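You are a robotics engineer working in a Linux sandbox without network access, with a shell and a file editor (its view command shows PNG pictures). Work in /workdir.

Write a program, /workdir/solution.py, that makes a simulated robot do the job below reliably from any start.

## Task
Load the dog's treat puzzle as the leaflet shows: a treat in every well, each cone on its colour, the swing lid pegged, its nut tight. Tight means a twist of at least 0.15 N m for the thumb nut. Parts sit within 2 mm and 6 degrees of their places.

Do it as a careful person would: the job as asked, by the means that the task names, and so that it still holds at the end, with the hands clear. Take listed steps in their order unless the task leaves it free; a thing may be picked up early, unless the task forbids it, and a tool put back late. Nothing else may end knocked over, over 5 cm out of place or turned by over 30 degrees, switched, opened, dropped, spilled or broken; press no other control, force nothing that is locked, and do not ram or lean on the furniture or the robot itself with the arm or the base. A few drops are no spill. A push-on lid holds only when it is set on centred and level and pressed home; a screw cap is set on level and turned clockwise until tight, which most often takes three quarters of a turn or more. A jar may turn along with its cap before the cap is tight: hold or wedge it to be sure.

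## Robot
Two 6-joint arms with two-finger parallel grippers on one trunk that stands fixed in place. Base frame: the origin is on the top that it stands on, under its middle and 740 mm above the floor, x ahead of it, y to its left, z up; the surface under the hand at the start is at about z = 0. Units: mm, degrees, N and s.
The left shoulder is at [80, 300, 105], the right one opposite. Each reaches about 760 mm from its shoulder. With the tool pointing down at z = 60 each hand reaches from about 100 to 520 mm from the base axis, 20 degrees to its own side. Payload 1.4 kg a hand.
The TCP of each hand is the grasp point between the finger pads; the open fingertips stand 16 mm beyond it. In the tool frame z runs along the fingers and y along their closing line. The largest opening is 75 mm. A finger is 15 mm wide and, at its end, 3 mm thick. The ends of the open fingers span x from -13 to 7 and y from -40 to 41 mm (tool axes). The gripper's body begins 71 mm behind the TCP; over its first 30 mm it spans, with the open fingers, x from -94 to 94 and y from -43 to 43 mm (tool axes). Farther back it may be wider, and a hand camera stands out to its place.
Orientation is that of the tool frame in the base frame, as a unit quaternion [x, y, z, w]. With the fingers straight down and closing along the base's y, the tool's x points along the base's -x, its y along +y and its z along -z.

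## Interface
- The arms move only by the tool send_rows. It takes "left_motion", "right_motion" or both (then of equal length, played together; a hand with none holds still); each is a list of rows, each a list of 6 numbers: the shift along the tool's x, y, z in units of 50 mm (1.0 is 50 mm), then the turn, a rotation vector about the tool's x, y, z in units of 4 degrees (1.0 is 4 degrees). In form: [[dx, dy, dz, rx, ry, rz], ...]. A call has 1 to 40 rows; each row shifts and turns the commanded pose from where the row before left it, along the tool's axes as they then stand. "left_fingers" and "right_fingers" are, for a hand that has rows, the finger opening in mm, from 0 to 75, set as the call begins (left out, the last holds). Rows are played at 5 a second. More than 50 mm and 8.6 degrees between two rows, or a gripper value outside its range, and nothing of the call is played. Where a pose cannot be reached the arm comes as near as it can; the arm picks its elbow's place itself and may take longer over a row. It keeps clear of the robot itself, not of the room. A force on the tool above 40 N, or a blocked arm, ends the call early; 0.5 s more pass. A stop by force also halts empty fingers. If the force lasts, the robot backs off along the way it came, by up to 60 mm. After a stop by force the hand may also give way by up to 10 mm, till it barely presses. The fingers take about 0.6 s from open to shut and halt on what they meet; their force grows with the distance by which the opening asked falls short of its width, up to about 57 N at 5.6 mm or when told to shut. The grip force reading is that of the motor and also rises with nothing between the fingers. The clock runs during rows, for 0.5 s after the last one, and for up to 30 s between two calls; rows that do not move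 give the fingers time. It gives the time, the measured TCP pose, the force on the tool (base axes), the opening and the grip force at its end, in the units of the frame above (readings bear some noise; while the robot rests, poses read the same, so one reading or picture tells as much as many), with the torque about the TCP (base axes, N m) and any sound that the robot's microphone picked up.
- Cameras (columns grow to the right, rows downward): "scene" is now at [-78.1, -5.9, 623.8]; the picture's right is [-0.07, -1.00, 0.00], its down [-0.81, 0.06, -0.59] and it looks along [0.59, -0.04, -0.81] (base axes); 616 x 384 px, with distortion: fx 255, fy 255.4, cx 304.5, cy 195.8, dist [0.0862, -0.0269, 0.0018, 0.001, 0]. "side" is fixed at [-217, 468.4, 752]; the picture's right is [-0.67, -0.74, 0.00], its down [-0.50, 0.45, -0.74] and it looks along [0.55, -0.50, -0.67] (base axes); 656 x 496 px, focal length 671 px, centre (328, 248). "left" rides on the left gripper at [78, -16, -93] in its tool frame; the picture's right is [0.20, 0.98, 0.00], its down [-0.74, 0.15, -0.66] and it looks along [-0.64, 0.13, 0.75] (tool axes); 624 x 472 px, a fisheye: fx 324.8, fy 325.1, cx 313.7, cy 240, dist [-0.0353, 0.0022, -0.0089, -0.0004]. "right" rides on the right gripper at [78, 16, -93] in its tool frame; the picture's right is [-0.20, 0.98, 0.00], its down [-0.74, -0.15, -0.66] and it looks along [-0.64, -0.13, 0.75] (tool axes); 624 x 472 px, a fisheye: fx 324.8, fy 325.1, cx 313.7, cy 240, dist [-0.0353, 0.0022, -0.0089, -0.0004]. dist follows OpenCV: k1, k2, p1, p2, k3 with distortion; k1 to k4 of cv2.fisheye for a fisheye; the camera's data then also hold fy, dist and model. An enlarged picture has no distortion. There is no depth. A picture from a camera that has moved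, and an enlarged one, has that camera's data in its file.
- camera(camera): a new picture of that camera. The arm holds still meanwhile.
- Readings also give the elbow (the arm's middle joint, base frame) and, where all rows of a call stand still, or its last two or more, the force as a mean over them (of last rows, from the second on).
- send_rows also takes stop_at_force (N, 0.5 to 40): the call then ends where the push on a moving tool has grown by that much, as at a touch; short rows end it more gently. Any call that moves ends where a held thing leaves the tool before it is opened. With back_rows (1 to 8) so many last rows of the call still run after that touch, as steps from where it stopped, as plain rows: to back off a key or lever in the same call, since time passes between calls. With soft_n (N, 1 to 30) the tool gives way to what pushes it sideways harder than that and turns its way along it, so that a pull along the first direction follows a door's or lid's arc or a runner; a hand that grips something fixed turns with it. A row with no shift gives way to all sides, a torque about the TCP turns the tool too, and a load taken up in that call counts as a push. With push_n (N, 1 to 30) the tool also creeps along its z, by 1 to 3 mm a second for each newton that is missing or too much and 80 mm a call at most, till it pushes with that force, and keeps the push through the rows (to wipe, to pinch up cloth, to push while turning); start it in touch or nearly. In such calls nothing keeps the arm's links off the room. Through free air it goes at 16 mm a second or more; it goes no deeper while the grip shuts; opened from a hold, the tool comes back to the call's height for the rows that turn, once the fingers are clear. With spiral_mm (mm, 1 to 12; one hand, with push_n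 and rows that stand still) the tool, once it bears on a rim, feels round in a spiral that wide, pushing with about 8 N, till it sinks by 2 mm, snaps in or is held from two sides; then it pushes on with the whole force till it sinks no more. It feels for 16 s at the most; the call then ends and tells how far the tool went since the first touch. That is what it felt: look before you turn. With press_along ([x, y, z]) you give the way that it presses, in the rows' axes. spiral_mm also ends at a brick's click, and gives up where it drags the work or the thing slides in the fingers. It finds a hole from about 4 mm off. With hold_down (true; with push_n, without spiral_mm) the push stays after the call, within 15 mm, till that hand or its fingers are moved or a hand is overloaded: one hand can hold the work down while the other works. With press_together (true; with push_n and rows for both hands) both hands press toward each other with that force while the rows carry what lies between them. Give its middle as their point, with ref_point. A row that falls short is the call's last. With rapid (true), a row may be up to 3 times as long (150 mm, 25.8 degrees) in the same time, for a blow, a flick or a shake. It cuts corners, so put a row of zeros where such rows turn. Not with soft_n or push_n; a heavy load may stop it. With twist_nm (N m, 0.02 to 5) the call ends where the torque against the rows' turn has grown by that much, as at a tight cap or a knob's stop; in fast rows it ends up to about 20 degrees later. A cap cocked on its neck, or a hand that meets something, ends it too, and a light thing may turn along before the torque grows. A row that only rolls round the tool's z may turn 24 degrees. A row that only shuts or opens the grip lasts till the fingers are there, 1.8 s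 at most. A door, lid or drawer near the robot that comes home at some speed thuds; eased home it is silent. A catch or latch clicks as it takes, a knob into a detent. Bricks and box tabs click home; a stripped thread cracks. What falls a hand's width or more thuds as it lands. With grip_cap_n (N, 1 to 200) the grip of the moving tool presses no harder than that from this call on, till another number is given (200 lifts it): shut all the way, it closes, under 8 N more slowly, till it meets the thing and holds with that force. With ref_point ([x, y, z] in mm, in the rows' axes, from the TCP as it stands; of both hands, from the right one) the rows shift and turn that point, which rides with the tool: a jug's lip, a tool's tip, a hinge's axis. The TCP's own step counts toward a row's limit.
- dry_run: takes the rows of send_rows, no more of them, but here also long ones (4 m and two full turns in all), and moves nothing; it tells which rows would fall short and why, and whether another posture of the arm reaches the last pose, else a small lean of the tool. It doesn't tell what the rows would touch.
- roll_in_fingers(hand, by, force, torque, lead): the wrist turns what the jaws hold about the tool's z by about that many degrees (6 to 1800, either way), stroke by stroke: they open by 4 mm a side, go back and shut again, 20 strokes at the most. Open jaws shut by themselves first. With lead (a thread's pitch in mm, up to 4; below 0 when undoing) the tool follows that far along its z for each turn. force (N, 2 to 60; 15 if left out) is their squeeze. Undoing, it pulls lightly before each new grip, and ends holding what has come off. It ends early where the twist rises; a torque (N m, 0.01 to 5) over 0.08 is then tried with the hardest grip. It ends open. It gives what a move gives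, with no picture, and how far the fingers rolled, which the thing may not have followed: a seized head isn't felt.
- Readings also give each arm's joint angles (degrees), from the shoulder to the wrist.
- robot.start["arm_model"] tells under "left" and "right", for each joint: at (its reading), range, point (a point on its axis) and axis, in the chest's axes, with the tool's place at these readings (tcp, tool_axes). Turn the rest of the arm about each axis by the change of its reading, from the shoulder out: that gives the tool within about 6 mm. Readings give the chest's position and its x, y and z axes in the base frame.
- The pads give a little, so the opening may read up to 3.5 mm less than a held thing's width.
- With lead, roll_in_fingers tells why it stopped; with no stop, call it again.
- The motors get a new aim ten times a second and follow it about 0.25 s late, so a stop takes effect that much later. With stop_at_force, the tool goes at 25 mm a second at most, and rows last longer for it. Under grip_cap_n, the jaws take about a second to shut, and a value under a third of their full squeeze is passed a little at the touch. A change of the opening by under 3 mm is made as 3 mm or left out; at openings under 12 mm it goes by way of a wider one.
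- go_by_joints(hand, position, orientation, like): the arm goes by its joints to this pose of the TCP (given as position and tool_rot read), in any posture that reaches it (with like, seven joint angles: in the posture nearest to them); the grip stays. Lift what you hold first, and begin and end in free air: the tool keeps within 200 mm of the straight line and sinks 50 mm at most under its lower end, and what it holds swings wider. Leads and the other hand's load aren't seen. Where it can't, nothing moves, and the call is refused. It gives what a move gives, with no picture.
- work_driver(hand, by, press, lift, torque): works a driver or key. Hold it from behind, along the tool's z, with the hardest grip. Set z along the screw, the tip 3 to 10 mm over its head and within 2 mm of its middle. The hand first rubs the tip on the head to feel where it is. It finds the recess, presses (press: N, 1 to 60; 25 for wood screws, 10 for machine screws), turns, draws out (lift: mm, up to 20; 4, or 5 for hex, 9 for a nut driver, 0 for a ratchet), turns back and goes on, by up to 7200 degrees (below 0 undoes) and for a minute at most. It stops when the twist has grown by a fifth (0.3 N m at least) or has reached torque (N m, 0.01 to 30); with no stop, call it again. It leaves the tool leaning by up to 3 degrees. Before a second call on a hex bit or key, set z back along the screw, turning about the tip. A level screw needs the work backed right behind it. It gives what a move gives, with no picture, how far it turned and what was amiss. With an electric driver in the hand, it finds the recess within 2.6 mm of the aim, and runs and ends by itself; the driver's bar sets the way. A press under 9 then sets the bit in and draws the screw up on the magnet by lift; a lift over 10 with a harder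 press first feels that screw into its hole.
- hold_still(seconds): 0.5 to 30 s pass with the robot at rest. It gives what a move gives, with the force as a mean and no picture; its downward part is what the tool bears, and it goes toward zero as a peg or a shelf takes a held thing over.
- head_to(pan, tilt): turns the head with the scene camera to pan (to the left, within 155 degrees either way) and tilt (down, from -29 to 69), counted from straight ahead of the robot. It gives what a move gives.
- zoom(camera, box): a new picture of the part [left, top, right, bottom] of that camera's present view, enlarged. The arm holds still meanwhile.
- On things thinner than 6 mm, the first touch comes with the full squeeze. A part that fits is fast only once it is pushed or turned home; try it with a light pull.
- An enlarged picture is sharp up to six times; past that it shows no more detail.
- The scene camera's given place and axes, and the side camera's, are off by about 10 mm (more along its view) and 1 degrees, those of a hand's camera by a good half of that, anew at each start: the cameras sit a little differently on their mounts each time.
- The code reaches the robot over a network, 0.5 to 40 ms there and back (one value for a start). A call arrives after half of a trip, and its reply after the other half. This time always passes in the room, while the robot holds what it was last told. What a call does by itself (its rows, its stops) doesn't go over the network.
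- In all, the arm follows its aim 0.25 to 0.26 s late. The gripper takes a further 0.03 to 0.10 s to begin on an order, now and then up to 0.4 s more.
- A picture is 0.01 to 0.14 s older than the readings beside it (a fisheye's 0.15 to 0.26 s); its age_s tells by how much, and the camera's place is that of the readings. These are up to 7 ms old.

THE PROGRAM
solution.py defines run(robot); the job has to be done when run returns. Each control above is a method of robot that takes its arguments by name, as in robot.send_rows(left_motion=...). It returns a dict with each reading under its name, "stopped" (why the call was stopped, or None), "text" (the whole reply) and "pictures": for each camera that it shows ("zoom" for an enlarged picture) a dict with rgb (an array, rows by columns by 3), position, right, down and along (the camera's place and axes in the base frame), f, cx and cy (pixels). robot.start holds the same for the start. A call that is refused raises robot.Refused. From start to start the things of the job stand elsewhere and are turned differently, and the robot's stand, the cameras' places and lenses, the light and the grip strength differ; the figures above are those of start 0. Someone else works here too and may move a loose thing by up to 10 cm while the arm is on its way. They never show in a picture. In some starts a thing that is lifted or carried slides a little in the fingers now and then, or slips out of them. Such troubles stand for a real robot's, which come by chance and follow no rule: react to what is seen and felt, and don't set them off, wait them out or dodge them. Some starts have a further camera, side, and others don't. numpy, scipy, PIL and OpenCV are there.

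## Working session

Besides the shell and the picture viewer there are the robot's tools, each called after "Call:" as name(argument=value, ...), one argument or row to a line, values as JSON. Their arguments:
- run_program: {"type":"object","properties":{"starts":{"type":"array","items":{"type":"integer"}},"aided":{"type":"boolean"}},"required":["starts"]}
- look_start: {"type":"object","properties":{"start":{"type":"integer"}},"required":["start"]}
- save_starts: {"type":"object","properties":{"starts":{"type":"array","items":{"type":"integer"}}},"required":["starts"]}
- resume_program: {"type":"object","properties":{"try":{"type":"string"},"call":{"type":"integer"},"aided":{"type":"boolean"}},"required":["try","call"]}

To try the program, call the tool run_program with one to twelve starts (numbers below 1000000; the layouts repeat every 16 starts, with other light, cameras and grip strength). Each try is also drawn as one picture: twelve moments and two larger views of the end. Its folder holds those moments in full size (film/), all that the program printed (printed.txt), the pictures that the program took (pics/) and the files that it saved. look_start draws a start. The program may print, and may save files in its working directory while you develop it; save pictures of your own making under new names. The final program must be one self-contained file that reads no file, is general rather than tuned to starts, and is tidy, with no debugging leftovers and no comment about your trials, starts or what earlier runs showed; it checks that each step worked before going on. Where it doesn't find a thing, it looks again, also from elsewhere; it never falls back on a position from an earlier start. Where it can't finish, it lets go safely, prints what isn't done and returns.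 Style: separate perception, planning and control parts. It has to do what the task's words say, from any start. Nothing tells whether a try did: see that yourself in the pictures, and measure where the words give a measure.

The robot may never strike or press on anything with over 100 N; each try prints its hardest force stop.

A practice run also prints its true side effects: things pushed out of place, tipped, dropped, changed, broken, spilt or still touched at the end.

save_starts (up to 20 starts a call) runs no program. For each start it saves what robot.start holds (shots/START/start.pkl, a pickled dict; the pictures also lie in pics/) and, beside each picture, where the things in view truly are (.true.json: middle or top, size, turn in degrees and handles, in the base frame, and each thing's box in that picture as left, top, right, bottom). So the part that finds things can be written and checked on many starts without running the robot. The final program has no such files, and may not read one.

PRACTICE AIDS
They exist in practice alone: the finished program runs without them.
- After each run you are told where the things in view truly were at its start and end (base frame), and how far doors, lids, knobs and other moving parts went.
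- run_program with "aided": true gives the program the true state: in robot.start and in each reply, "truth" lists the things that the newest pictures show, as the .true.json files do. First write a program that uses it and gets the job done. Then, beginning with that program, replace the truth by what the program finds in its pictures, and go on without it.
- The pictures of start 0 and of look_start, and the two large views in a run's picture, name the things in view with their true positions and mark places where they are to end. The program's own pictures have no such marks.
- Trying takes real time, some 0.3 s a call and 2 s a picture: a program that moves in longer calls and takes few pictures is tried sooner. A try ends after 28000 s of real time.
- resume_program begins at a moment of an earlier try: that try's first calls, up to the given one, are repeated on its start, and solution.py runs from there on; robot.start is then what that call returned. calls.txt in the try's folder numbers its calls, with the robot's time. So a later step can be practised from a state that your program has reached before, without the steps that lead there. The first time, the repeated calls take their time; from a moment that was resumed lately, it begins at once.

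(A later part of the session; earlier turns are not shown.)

```bash
cd /workdir; ls runs; grep -E "SETBACK|Error|calibrate|survey|roll|send_rows|dry" runs/010_*/trace.txt | cut -c10-420
```

```text
002_start0
003_start1
004_start0
005_start11
005_start27
005_start4
006_start11
006_start27
006_start4
007_start0
008_start4
009_start4
010_start0
010_start11
010_start5
start0/trace.txt:[23 46s] calibrate misfit 0.97 board [374.4 -67.1  33. ] 74.4 dq [ 0.1 -0.4 -0.6 -0.1 -0.7  3.5] slip [-2.7  1.7 -4.3  0.2  0.4 -0.3] stand [ 0.   0.  -7.3  0.8 -0.1  0. ]
start0/trace.txt:[108 229s] SETBACK the right camera could not be calibrated on the board
start0/trace.txt:    self.calibrate(self.use(side), anchored=side == "right")
start0/trace.txt:  File "solution.py", line 1177, in calibrate
start0/trace.txt:    raise Setback(f"the {arm.side} camera could not be calibrated on the board")
start0/trace.txt:<run_path>.Setback: the right camera could not be calibrated on the board
start11/trace.txt:[23 51s] calibrate misfit 0.72 board [270.5  -2.9  33. ] 78.5 dq [-0.1  0.5 -0.3  0.2  0.9 -1.9] slip [ -1.1   1.7 -10.4   0.3  -0.3   0.6] stand [ 0.   0.  -7.3  0.4 -0.9  0. ]
start11/trace.txt:[45 103s] calibrate misfit 0.71 board [270.4  -6.6  33. ] 78.2 dq [-0.1  0.4 -0.4  0.5 -0.1 -2.6] slip [ 6.   5.9 -8.7 -0.1 -0.9  0.9] stand [ 0.  -0.  -3.4 -0.1 -0.4  0. ]
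start11/trace.txt:[54 111s] survey thumb nut(188,-251|0.0) treat(299,224|0.0) treat(112,206|0.0) treat(141,333|0.0) swing lid(414,-313|0.0) peg(307,-325|0.0) peg(303,-387|0.0) spacer(348,-228|0.0) treat(348,231|0.0) green cone(437,227|0.0) treat(446,398|0.0) red cone(361,396|0.0) yellow cone(409,287|0.0) trays [[352.5, -307.5], [347.5, 287.5]] leaflet [512.5  -2.5] err [  0.6  14.2 -12.6   0.8  -0.4   0.1]
start11/trace.txt:[120 204s] dry_run | left hand would fall short: row 3, 4, 5, 6, 7, 8 (row 3: the arm would meet the robot's body; short by 8.0 mm and 2.0 degrees; no clear posture reaches the last pose from here)
start11/trace.txt:[121 204s] dry_run | left hand would fall short: row 1, 2, 3, 4, 5, 6, 7, 8 (row 1: the arm would meet the robot's body; short by 4.0 mm and 12.0 degrees; no clear posture reaches the last pose from here)
start11/trace.txt:[122 204s] dry_run | left hand would fall short: row 3, 4, 5, 6, 7, 8 (row 3: the arm would meet the robot's body; short by 8.0 mm and 1.0 degrees; no clear posture reaches the last pose from here)
start11/trace.txt:[123 204s] dry_run | left hand would fall short: row 1, 2, 3, 4, 5, 6, 7, 8 (row 1: the arm would meet the robot's body; short by 4.0 mm and 11.0 degrees; no clear posture reaches the last pose from here)
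start11/trace.txt:[124 204s] dry_run | left hand would fall short: row 3, 4, 5, 6, 7, 8 (row 3: the arm would meet the robot's body; short by 9.0 mm and 2.0 degrees; no clear posture reaches the last pose from here)
start11/trace.txt:[125 204s] dry_run | left hand would fall short: row 1, 2, 3, 4, 5, 6, 7, 8 (row 1: the arm would meet the robot's body; short by 4.0 mm and 12.0 degrees; no clear posture reaches the last pose from here)
start11/trace.txt:[126 204s] dry_run | left hand would fall short: row 1, 2, 3, 4, 5, 6, 7, 8 (row 1: the arm would meet the robot's body; short by 4.0 mm and 13.0 degrees; no clear posture reaches the last pose from here)
start11/trace.txt:[127 204s] dry_run | left hand would fall short: row 3, 4, 5, 6, 7, 8 (row 3: the arm would meet the robot's body; short by 8.0 mm and 17.0 degrees; no clear posture reaches the last pose from here)
start11/trace.txt:[128 204s] dry_run | left hand would fall short: row 3, 4, 5, 6, 7, 8 (row 3: the arm would meet the robot's body; short by 7.0 mm and 1.0 degrees; no clear posture reaches the last pose from here)
start11/trace.txt:[129 204s] dry_run | left hand would fall short: row 3, 4, 5, 6, 7, 8 (row 3: the arm would meet the robot's body; short by 8.0 mm and 2.0 degrees; no clear posture reaches the last pose from here)
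start11/trace.txt:[130 204s] dry_run | left hand would fall short: row 1, 2, 3, 4, 5, 6, 7, 8 (row 1: the arm would meet the robot's body; short by 4.0 mm and 12.0 degrees; no clear posture reaches the last pose from here)
start11/trace.txt:[131 204s] dry_run | left hand would fall short: row 3, 4, 5, 6, 7, 8 (row 3: the arm would meet the robot's body; short by 10.0 mm and 2.0 degrees; no clear posture reaches the last pose from here)
start11/trace.txt:[132 204s] dry_run | left hand would fall short: row 1, 2, 3, 4, 5, 6, 7, 8 (row 1: the arm would meet the robot's body; short by 4.0 mm and 13.0 degrees; no clear posture reaches the last pose from here)
start11/trace.txt:[133 204s] dry_run | left hand would fall short: row 3, 4, 5, 6, 7, 8 (row 3: the arm would meet the robot's body; short by 11.0 mm and 2.0 degrees; no clear posture reaches the last pose from here)
start11/trace.txt:[134 204s] dry_run | left hand would fall short: row 1, 2, 3, 4, 5, 6, 7, 8 (row 1: the arm would meet the robot's body; short by 4.0 mm and 11.0 degrees; no clear posture reaches the last pose from here)
start11/trace.txt:[135 204s] dry_run | left hand would fall short: row 3, 4, 5, 6, 7, 8 (row 3: the arm would meet the robot's body; short by 7.0 mm and 2.0 degrees; no clear posture reaches the last pose from here)
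start11/trace.txt:[136 204s] dry_run | left hand would fall short: row 1, 2, 3, 4, 5, 6, 7, 8 (row 1: the arm would meet the robot's body; short by 5.0 mm and 14.0 degrees; no clear posture reaches the last pose from here)
start11/trace.txt:[137 204s] dry_run | left hand would fall short: row 3, 4, 5, 6, 7, 8 (row 3: the arm would meet the robot's body; short by 5.0 mm and 2.0 degrees; no clear posture reaches the last pose from here)
start11/trace.txt:[138 204s] dry_run | left hand would fall short: row 1, 2, 3, 4, 5, 6, 7, 8 (row 1: the arm would meet the robot's body; short by 4.0 mm and 11.0 degrees; no clear posture reaches the last pose from here)
start11/trace.txt:[139 204s] dry_run | left hand would fall short: row 3, 4, 5, 6, 7, 8 (row 3: the arm would meet the robot's body; short by 10.0 mm and 2.0 degrees; no clear posture reaches the last pose from here)
start11/trace.txt:[140 204s] dry_run | left hand would fall short: row 3, 4, 5, 6, 7, 8 (row 3: the arm would meet the robot's body; short by 4.0 mm and 1.0 degrees; no clear posture reaches the last pose from here)
start11/trace.txt:[141 204s] dry_run | left hand would fall short: row 1, 2, 3, 4, 5, 6, 7, 8 (row 1: the arm would meet the robot's body; short by 5.0 mm and 14.0 degrees; no clear posture reaches the last pose from here)
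start11/trace.txt:[142 204s] dry_run | left hand would fall short: row 3, 4, 5, 6, 7, 8 (row 3: the arm would meet the robot's body; short by 7.0 mm and 15.0 degrees; no clear posture reaches the last pose from here)
start11/trace.txt:[143 204s] dry_run | left hand would fall short: row 1, 2, 3, 4, 5, 6, 7, 8 (row 1: the arm would meet the robot's body; short by 4.0 mm and 10.0 degrees; no clear posture reaches the last pose from here)
start11/trace.txt:[144 204s] dry_run | left hand would fall short: row 3, 4, 5, 6, 7, 8 (row 3: the arm would meet the robot's body; short by 10.0 mm and 3.0 degrees; no clear posture reaches the last pose from here)
start11/trace.txt:[144 204s] SETBACK the robot's body is in the way of the treat
start11/trace.txt:[154 214s] survey thumb nut(188,-250|0.0) treat(112,207|0.0) treat(141,334|0.0) swing lid(414,-313|0.0) peg(307,-324|0.0) peg(304,-386|0.0) spacer(349,-227|0.0) green cone(437,227|0.0) treat(446,399|0.0) red cone(361,396|0.0) yellow cone(408,287|0.0) trays [[352.5, -305.0], [347.5, 287.5]] leaflet [512.5  -2.5] err [  0.6  14.7 -12.7   0.8  -0.4   0.2]
start11/trace.txt:[157 226s] dry_run | left hand would fall short: row 2, 3, 4, 5, 6, 7, 8 (row 2: the arm would meet the robot's body; short by 5.0 mm and 1.0 degrees; no clear posture reaches the last pose from here)
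start11/trace.txt:[158 226s] dry_run | left hand would fall short: row 2, 3, 4, 5, 6, 7, 8 (row 2: the arm would meet the robot's body; short by 4.0 mm and 1.0 degrees; no clear posture reaches the last pose from here)
start11/trace.txt:[159 226s] dry_run | left hand would fall short: row 2, 3, 4, 5, 6, 7, 8 (row 2: the arm would meet the robot's body; short by 8.0 mm and 1.0 degrees; no clear posture reaches the last pose from here)
start11/trace.txt:[160 226s] dry_run | left hand would fall short: row 1, 2, 3, 4, 5, 6, 7, 8 (row 1: the arm would meet the robot's body; short by 5.0 mm and 15.0 degrees; no clear posture reaches the last pose from here)
start11/trace.txt:[161 226s] dry_run | left hand would fall short: row 1, 2, 3, 4, 5, 6, 7, 8 (row 1: the arm would meet the robot's body; short by 5.0 mm and 16.0 degrees; no clear posture reaches the last pose from here)
start11/trace.txt:[162 226s] dry_run | left hand would fall short: row 1, 2, 3, 4, 5, 6, 7, 8 (row 1: the arm would meet the robot's body; short by 5.0 mm and 14.0 degrees; no clear posture reaches the last pose from here)
start11/trace.txt:[163 226s] dry_run | left hand would fall short: row 1, 2, 3, 4, 5, 6, 7, 8 (row 1: the arm would meet the robot's body; short by 5.0 mm and 15.0 degrees; no clear posture reaches the last pose from here)
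start11/trace.txt:[164 226s] dry_run | left hand would fall short: row 2, 3, 4, 5, 6, 7, 8 (row 2: the arm would meet the robot's body; short by 8.0 mm and 1.0 degrees; no clear posture reaches the last pose from here)
start11/trace.txt:[165 226s] dry_run | left hand would fall short: row 1, 2, 3, 4, 5, 6, 7, 8 (row 1: the arm would meet the robot's body; short by 6.0 mm and 16.0 degrees; no clear posture reaches the last pose from here)
start11/trace.txt:[166 226s] dry_run | left hand would fall short: row 1, 2, 3, 4, 5, 6, 7, 8 (row 1: the arm would meet the robot's body; short by 5.0 mm and 15.0 degrees; no clear posture reaches the last pose from here)
start11/trace.txt:[167 226s] dry_run | left hand would fall short: row 2, 3, 4, 5, 6, 7, 8 (row 2: the arm would meet the robot's body; short by 8.0 mm and 2.0 degrees; no clear posture reaches the last pose from here)
start11/trace.txt:[168 226s] dry_run | left hand would fall short: row 2, 3, 4, 5, 6, 7, 8 (row 2: the arm would meet the robot's body; short by 8.0 mm and 1.0 degrees; no clear posture reaches the last pose from here)
start11/trace.txt:[169 226s] dry_run | left hand would fall short: row 2, 3, 4, 5, 6, 7, 8 (row 2: the arm would meet the robot's body; short by 6.0 mm and 2.0 degrees; no clear posture reaches the last pose from here)
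start11/trace.txt:[170 226s] dry_run | left hand would fall short: row 3, 4, 5, 6, 7, 8 (row 3: the arm would meet the robot's body; short by 11.0 mm and 3.0 degrees; no clear posture reaches the last pose from here)
start11/trace.txt:[171 226s] dry_run | left hand would fall short: row 1, 2, 3, 4, 5, 6, 7, 8 (row 1: the arm would meet the robot's body; short by 5.0 mm and 15.0 degrees; no clear posture reaches the last pose from here)
start11/trace.txt:[172 226s] dry_run | left hand would fall short: row 1, 2, 3, 4, 5, 6, 7, 8 (row 1: the arm would meet the robot's body; short by 5.0 mm and 14.0 degrees; no clear posture reaches the last pose from here)
start11/trace.txt:[173 226s] dry_run | left hand would fall short: row 1, 2, 3, 4, 5, 6, 7, 8 (row 1: the arm would meet the robot's body; short by 5.0 mm and 15.0 degrees; no clear posture reaches the last pose from here)
start11/trace.txt:[174 226s] dry_run | left hand would fall short: row 2, 3, 4, 5, 6, 7, 8 (row 2: the arm would meet the robot's body; short by 6.0 mm and 2.0 degrees; no clear posture reaches the last pose from here)
start11/trace.txt:[175 226s] dry_run | left hand would fall short: row 1, 2, 3, 4, 5, 6, 7, 8 (row 1: the arm would meet the robot's body; short by 6.0 mm and 16.0 degrees; no clear posture reaches the last pose from here)
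start11/trace.txt:[176 226s] dry_run | left hand would fall short: row 2, 3, 4, 5, 6, 7, 8 (row 2: the arm would meet the robot's body; short by 8.0 mm and 2.0 degrees; no clear posture reaches the last pose from here)
start11/trace.txt:[177 226s] dry_run | left hand would fall short: row 1, 2, 3, 4, 5, 6, 7, 8 (row 1: the arm would meet the robot's body; short by 2.0 mm and 4.0 degrees; no clear posture reaches the last pose from here)
start11/trace.txt:[178 226s] dry_run | left hand would fall short: row 2, 3, 4, 5, 6, 7, 8 (row 2: the arm would meet the robot's body; short by 7.0 mm and 2.0 degrees; no clear posture reaches the last pose from here)
start11/trace.txt:[179 226s] dry_run | left hand would fall short: row 3, 4, 5, 6, 7, 8 (row 3: the arm would meet the robot's body; short by 9.0 mm and 3.0 degrees; no clear posture reaches the last pose from here)
start11/trace.txt:[180 226s] dry_run | left hand would fall short: row 2, 3, 4, 5, 6, 8 (row 2: the arm would meet the robot's body; short by 5.0 mm and 2.0 degrees; no clear posture reaches the last pose from here)
start11/trace.txt:[181 226s] dry_run | left hand would fall short: row 2, 3, 4, 5, 6, 7, 8 (row 2: the arm would meet the robot's body; short by 6.0 mm and 2.0 degrees; no clear posture reaches the last pose from here)
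start11/trace.txt:[181 226s] SETBACK the robot's body is in the way of the treat
start11/trace.txt:[191 236s] survey thumb nut(188,-250|0.0) treat(111,207|0.0) treat(141,334|0.0) swing lid(414,-313|0.0) peg(307,-324|0.0) peg(304,-386|0.0) spacer(349,-227|0.0) red cone(466,-564|3.2) green cone(437,227|0.0) treat(447,399|0.0) red cone(361,396|0.0) yellow cone(409,287|0.0) trays [[352.5, -305.0], [347.5, 287.5]] leaflet [512.5  -2.5] err [  0.6  14.7 -12.7   0.8  -0.4   0.2]
start11/trace.txt:[298 419s] SETBACK the board is not where it was
start11/trace.txt:[321 453s] survey thumb nut(188,-250|0.0) treat(111,207|0.0) peg(260,105|1.8) treat(141,334|0.0) spacer(348,-230|0.0) spacer(232,-265|3.3) red cone(458,-550|3.2) green cone(438,227|0.0) treat(447,399|0.0) red cone(361,396|0.0) yellow cone(409,288|0.0) trays [[347.5, 287.5], [355.0, -247.5]] leaflet [515.   -2.5] err [  0.4  15.1 -12.8   0.9  -0.4   0.1]
start11/trace.txt:[323 460s] SETBACK the peg is not where it was seen
start11/trace.txt:[333 467s] survey thumb nut(188,-250|0.0) treat(112,207|0.0) peg(260,105|1.8) treat(141,334|0.0) spacer(348,-230|0.0) spacer(231,-265|3.2) green cone(438,227|0.0) treat(447,399|0.0) red cone(361,396|0.0) yellow cone(409,287|0.0) trays [[347.5, 287.5], [357.5, -247.5]] leaflet [515.   -7.5] err [  0.4  15.1 -12.8   0.9  -0.4   0.1]
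start11/trace.txt:[335 471s] SETBACK the spacer is not where it was seen
start11/trace.txt:[345 478s] survey thumb nut(188,-250|0.0) treat(112,207|0.0) peg(260,105|1.8) treat(141,334|0.0) spacer(347,-228|0.0) green cone(437,227|0.0) treat(447,399|0.0) red cone(361,396|0.0) yellow cone(409,287|0.0) trays [[350.0, -305.0], [347.5, 287.5]] leaflet [525. -35.] err [  0.4  15.1 -12.9   0.9  -0.4   0.1]
start11/trace.txt:[363 517s] SETBACK the fingers did not close on the spacer
start11/trace.txt:[375 525s] survey thumb nut(188,-250|0.0) treat(112,207|0.0) peg(260,105|1.8) treat(141,334|0.0) green cone(438,227|0.0) treat(447,399|0.0) red cone(361,396|0.0) yellow cone(409,287|0.0) trays [[350.0, -305.0], [347.5, 287.5]] leaflet [525. -35.] err [  0.4  15.1 -12.9   0.9  -0.4   0.1]
start11/trace.txt:[392 562s] SETBACK the fingers met something beside the thumb nut
start11/trace.txt:[404 572s] survey thumb nut(195,-252|0.0) treat(111,207|0.0) peg(260,105|1.8) treat(141,334|0.0) green cone(438,227|0.0) treat(447,399|0.0) red cone(361,396|0.0) yellow cone(409,287|0.0) trays [[350.0, -305.0], [347.5, 287.5]] leaflet [525. -35.] err [  0.4  15.1 -12.8   0.9  -0.4   0.1]
start11/trace.txt:[427 617s] SETBACK the thumb nut cannot be made out in the fingers
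start11/trace.txt:[452 659s] survey treat(110,206|0.0) peg(258,105|1.8) thumb nut(117,-15|0.0) treat(138,333|0.0) green cone(435,228|0.0) treat(444,399|0.0) red cone(358,396|0.0) yellow cone(406,288|0.0) trays [[352.5, -305.0], [345.0, 287.5]] leaflet [525. -35.] err [ -0.8  13.7 -12.8   0.8  -0.4   0.4]
start11/trace.txt:[546 807s] SETBACK the board is not where it was
start11/trace.txt:[566 836s] survey treat(111,205|0.0) peg(260,104|1.8) thumb nut(117,-16|0.0) red cone(110,44|0.0) treat(141,332|0.0) treat(446,397|0.0) trays [[350.0, -307.5], [347.5, 285.0]] leaflet [525.  -37.5] err [ -0.1  13.5 -12.4   0.8  -0.3   0.1]
start11/trace.txt:[599 907s] SETBACK the board is not where it was
start11/trace.txt:[626 951s] survey treat(110,205|0.0) peg(259,104|1.7) thumb nut(117,-15|0.0) red cone(114,33|0.0) treat(139,332|0.0) treat(444,397|0.0) trays [[350.0, -307.5], [345.0, 285.0]] leaflet [525.  -37.5] err [ -0.7  12.7 -12.3   0.8  -0.3   0.3]
start5/trace.txt:[23 48s] calibrate misfit 0.93 board [270.6 -59.4  33. ] -175.8 dq [-0.1  0.5 -0.8  1.8 -2.7 -0.3] slip [-2.1 -0.2 -0.   0.5 -0.3 -0.7] stand [ 0.   0.  -8.2  0.3 -0.8  0. ]
start5/trace.txt:[45 100s] calibrate misfit 0.57 board [283.3 -48.3  33. ] -174.7 dq [-0.1  0.4 -0.6 -0.9 -1.4  0.4] slip [ 1.1  0.8  0.6 -0.4 -0.1  0. ] stand [ 0.  -0.  -6.4 -0.5 -0.8  0. ]
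start5/trace.txt:[54 108s] survey peg(282,-372|0.0) peg(278,-434|0.0) thumb nut(271,-253|0.0) treat(194,81|0.0) treat(99,96|0.0) swing lid(389,-361|0.0) spacer(324,-275|0.0) treat(342,206|0.0) treat(308,127|0.0) yellow cone(434,246|0.0) green cone(383,118|0.0) treat(416,337|0.2) red cone(357,324|0.0) trays [[342.5, 227.5], [330.0, -355.0]] leaflet [497.5 -77.5] err [-13.2  -8.9  15.4  -0.7  -0.1  -0.4]
start5/trace.txt:[114 197s] send_rows | left joints allow a turn about the tool's z of: [110.0, -130.0] stopped in row 4 (left hand): the held thing left the tool; the commanded pose is now the measured one
start5/trace.txt:[114 197s] SETBACK the left arm was stopped: stopped in row 4 (left hand): the held thing left the tool; the commanded pose is now the measured one
start5/trace.txt:[125 206s] survey peg(282,-372|0.0) peg(278,-435|0.0) thumb nut(272,-253|0.0) treat(99,96|0.0) swing lid(390,-361|0.0) spacer(324,-276|0.0) treat(308,127|0.0) treat(258,-17|2.6) yellow cone(434,246|0.0) green cone(384,118|0.0) treat(416,337|0.4) red cone(358,324|0.0) trays [[342.5, 227.5], [330.0, -355.0]] leaflet [497.5 -77.5] err [-13.   -9.3  15.6  -0.7  -0.1  -0.4]
start5/trace.txt:[239 403s] SETBACK the treat is not where it was seen
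start5/trace.txt:[249 411s] survey peg(281,-372|0.0) peg(277,-434|0.0) thumb nut(272,-253|0.0) swing lid(389,-361|0.0) spacer(323,-275|0.0) treat(257,-17|2.6) yellow cone(434,245|0.0) green cone(384,118|0.0) red cone(358,324|0.0) trays [[345.0, 227.5], [330.0, -355.0]] leaflet [497.5 -77.5] err [-12.9  -8.5  15.5  -0.7  -0.1  -0.5]
start5/trace.txt:[308 504s] SETBACK the peg cannot be made out in the fingers
start5/trace.txt:[327 532s] survey peg(275,-433|0.0) thumb nut(270,-253|0.0) spacer(322,-275|0.0) red cone(459,-609|3.5) treat(255,-18|2.6) peg(360,-85|2.3) yellow cone(433,245|0.0) green cone(382,118|0.0) red cone(357,324|0.0) trays [[342.5, 227.5], [327.5, -355.0]] leaflet [497.5 -62.5] err [-14.5  -8.9  14.8  -0.6  -0.1  -0.5]
start5/trace.txt:[349 566s] SETBACK the peg cannot be made out in the fingers
start5/trace.txt:[353 573s] send_rows | right joints allow a turn about the tool's z of: [120.0, -120.0] stops so far: 1, the hardest at 40 N stopped in row 5 (right hand): the force on the tool passed its limit at 40 N (the readings are from after the stop); the commanded pose is now the measured one
start5/trace.txt:[353 573s] SETBACK the right arm was stopped: stopped in row 5 (right hand): the force on the tool passed its limit at 40 N (the readings are from after the stop); the commanded pose is now the measured one
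```

```bash
cd /workdir && wc -l prog/*.py devtail.py dev.py && cat prog/a_geometry.py prog/b_puzzle.py
```

```text
  106 prog/a_geometry.py
   76 prog/b_puzzle.py
  360 prog/c_perception.py
  360 prog/d_planning.py
  194 prog/e_control.py
  296 prog/f_job.py
   55 devtail.py
   48 dev.py
 1495 total
"""Loads the dog's treat puzzle: treats, swing lid, pegs, spacer, thumb nut and cones, in the leaflet's order."""
from dataclasses import dataclass, field
from functools import partial

import cv2
import numpy as np
from scipy.ndimage import gaussian_filter1d
from scipy.spatial.transform import Rotation

# ======================================================================================================================
# Geometry. Poses are 4 x 4 matrices; lengths are in mm and angles in degrees.
# ======================================================================================================================

UP = np.array([0.0, 0.0, 1.0])


def turn(vector):
    """The pose, or stack of poses, that turns about the origin by a rotation vector."""
    vector = np.asarray(vector, float)
    out = np.tile(np.eye(4), vector.shape[:-1] + (1, 1))
    out[..., :3, :3] = Rotation.from_rotvec(vector.reshape(-1, 3), degrees=True).as_matrix().reshape(out[..., :3, :3].shape)
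    return out


def about(axis, angle):
    return turn(np.multiply.outer(angle, np.eye(3)["xyz".index(axis)]))


def shift(*vector):
    vector = np.asarray(vector[0] if len(vector) == 1 else vector, float)
    out = np.tile(np.eye(4), vector.shape[:-1] + (1, 1))
    out[..., :3, 3] = vector
    return out


def pose_of(axes, position):
    out = shift(position)
    out[:3, :3] = Rotation.from_matrix(np.asarray(axes, float).T).as_matrix()
    return out


def nudge(six):
    return shift(six[:3]) @ turn(six[3:6])


def moved(pose, six):
    """The pose shifted, and turned about its own origin, along the axes that it is given in."""
    out = turn(six[3:6]) @ pose
    out[:3, 3] = pose[:3, 3] + six[:3]
    return out


def rotation_of(pose):
    return Rotation.from_matrix(pose[..., :3, :3]).as_rotvec(degrees=True)


def gap(target, pose):
    """The six numbers with which moved() takes the pose to the target."""
    return np.r_[target[:3, 3] - pose[:3, 3], rotation_of(target[:3, :3] @ pose[:3, :3].T)]


def inv(pose):
    return np.linalg.inv(pose)


def apply(pose, points):
    return np.asarray(points, float) @ np.swapaxes(pose[..., :3, :3], -1, -2) + (
        pose[:3, 3] if pose.ndim == 2 else pose[..., None, :3, 3])


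def yaw_of(pose):
    return np.degrees(np.arctan2(pose[1, 0], pose[0, 0]))


def lean_of(pose):
    return np.degrees(np.arccos(np.clip(pose[2, 2], -1, 1)))


def norm(vectors):
    return np.linalg.norm(vectors, axis=-1)


def unit(vectors):
    return vectors / (norm(vectors)[..., None] + 1e-12)


def wrap(angle, period=360):
    return (angle + period / 2) % period - period / 2


def ramp(x, zero, one):
    return np.clip((x - zero) / (one - zero), 0, 1)


def solve(residuals, spread, scale=None, start=0.0, rounds=5):
    """Least squares, each unknown expected within its spread of zero; residuals far beyond scale are ignored."""
    prior = np.diag(1 / np.asarray(spread, float) ** 2)
    x = np.zeros(len(prior)) + start
    for _ in range(rounds):
        r = residuals(x)
        jacobian = np.stack([(residuals(x + step) - r) / 1e-3 for step in 1e-3 * np.eye(len(x))], 1)
        weight = np.ones(len(r)) if scale is None else 1 / (scale * (1 + (r / scale) ** 2)) ** 2
        x -= np.linalg.solve(jacobian.T @ (jacobian * weight[:, None]) + prior, jacobian.T @ (weight * r) + prior @ x)
    return x, residuals(x)


# ======================================================================================================================
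# The puzzle. A part's origin is the middle of its foot; the board's is the middle of its top.
# ======================================================================================================================

BOARD_SIZE, BOARD_TOP = (244.0, 156.0), 33.0
RINGS = {"red": (-75.0, -40.0), "yellow": (0.0, -40.0), "green": (75.0, -40.0)}
WELLS = (*RINGS.values(), (-48.0, 36.0), (48.0, 36.0))
WELL_RADIUS, WELL_DEPTH = 17.3, 24.0
STUD, STUD_HEIGHT = (0.0, 36.0), 32.0
PEG_HOLES = ((-90.0, 36.0), (90.0, 36.0))
PEG_SHANK, CONE_SPIGOT, THREAD_PITCH = 23.0, 6.0, 1.5
TRAY_SIZE, TRAY_FLOOR, TRAY_RIM = (260.0, 240.0), 4.0, 12.0
LEAFLET_WIDTH = 400.0


def lathed(profile, sides=48):
    angles = np.arange(sides) * 2 * np.pi / sides
    return np.vstack([np.c_[r * np.cos(angles), r * np.sin(angles), np.full(sides, z)] for r, z in profile])


def slab(length, width, corner, profile):
    """A rounded rectangle; the profile gives the inset at each height."""
    points = lathed([(corner - inset, z) for inset, z in profile]) @ about("z", 3.75)[:3, :3]
    return points + np.sign(points) * [length / 2 - corner, width / 2 - corner, 0]


@dataclass(frozen=True, eq=False)
class Kind:
    name: str
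    colour: str
    solids: tuple = ()      # corners of the convex pieces that give its outline
    circles: tuple = ()     # (x, y, z, radius, what lies inside) on its flat top; below 0: what lies outside
    height: float = 0.0
    width: float = 0.0      # between the fingers
    grip: float = 0.0       # height of the fingertips over its foot
    squeeze: float = 20.0   # N
    period: float = 0.0     # turn after which it offers the fingers the same faces; 0 if it is round

    @property
    def points(self):
        return np.vstack(self.solids)


BOARD = Kind("board", "blue", circles=(
    *((x, y, 0, radius, colour) for colour, (x, y) in RINGS.items() for radius in (27.46, -23.25)),
    *((x, y, 0, WELL_RADIUS, "hole") for x, y in WELLS),
    *((x, y, 0, 6.4, "hole") for x, y in PEG_HOLES)))
TREAT = Kind("treat", "brown", (lathed([(11.4, 0), (12.4, 1.5), (12.4, 13.5), (11.4, 15)]),),
             height=15, width=25, grip=8.5, squeeze=5)
LID = Kind("swing lid", "orange", (slab(220, 45, 12, [(0.6, 0), (0, 0.6), (0, 10.4), (0.6, 11)]),),
           tuple((x, 0, 11, 5.6, "hole") for x in (-90, 0, 90)), height=11, width=45, grip=2.5, squeeze=30, period=180)
PEG = Kind("peg", "purple", (lathed([(10.15, 23), (11, 23.85), (11, 38), (8, 42)]), lathed([(5, 0), (6, 2), (6, 23)])),
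           height=42, width=22, grip=24)
SPACER = Kind("spacer", "black", (lathed([(16, 0), (16, 10)]),), height=10, width=32, grip=2.5)
NUT = Kind("thumb nut", "teal", tuple(lathed(profile, 8) @ about("z", 22.5)[:3, :3] for profile in (
    [(20, 0), (20, 11.5)], [(18, 11.5), (16.5, 21)])), height=21, width=37, grip=2.5, period=45)
CONES = {colour: Kind(colour + " cone", colour, (lathed([(22, 6), (22, 8), (18, 38), (10, 40)]), lathed([(16.5, 0), (16.5, 6)])),
                      height=40, width=42, grip=14) for colour in RINGS}
PARTS = (TREAT, LID, PEG, SPACER, NUT, *CONES.values())


def levelled(board):
    return shift(*board[:2, 3], BOARD_TOP) @ about("z", yaw_of(board))


@dataclass(eq=False)
class Thing:
    kind: Kind
    pose: np.ndarray
    doubt: float = 0.0      # counts against taking it

    @property
    def middle(self):
        return apply(self.pose, UP * self.kind.height / 2)
```

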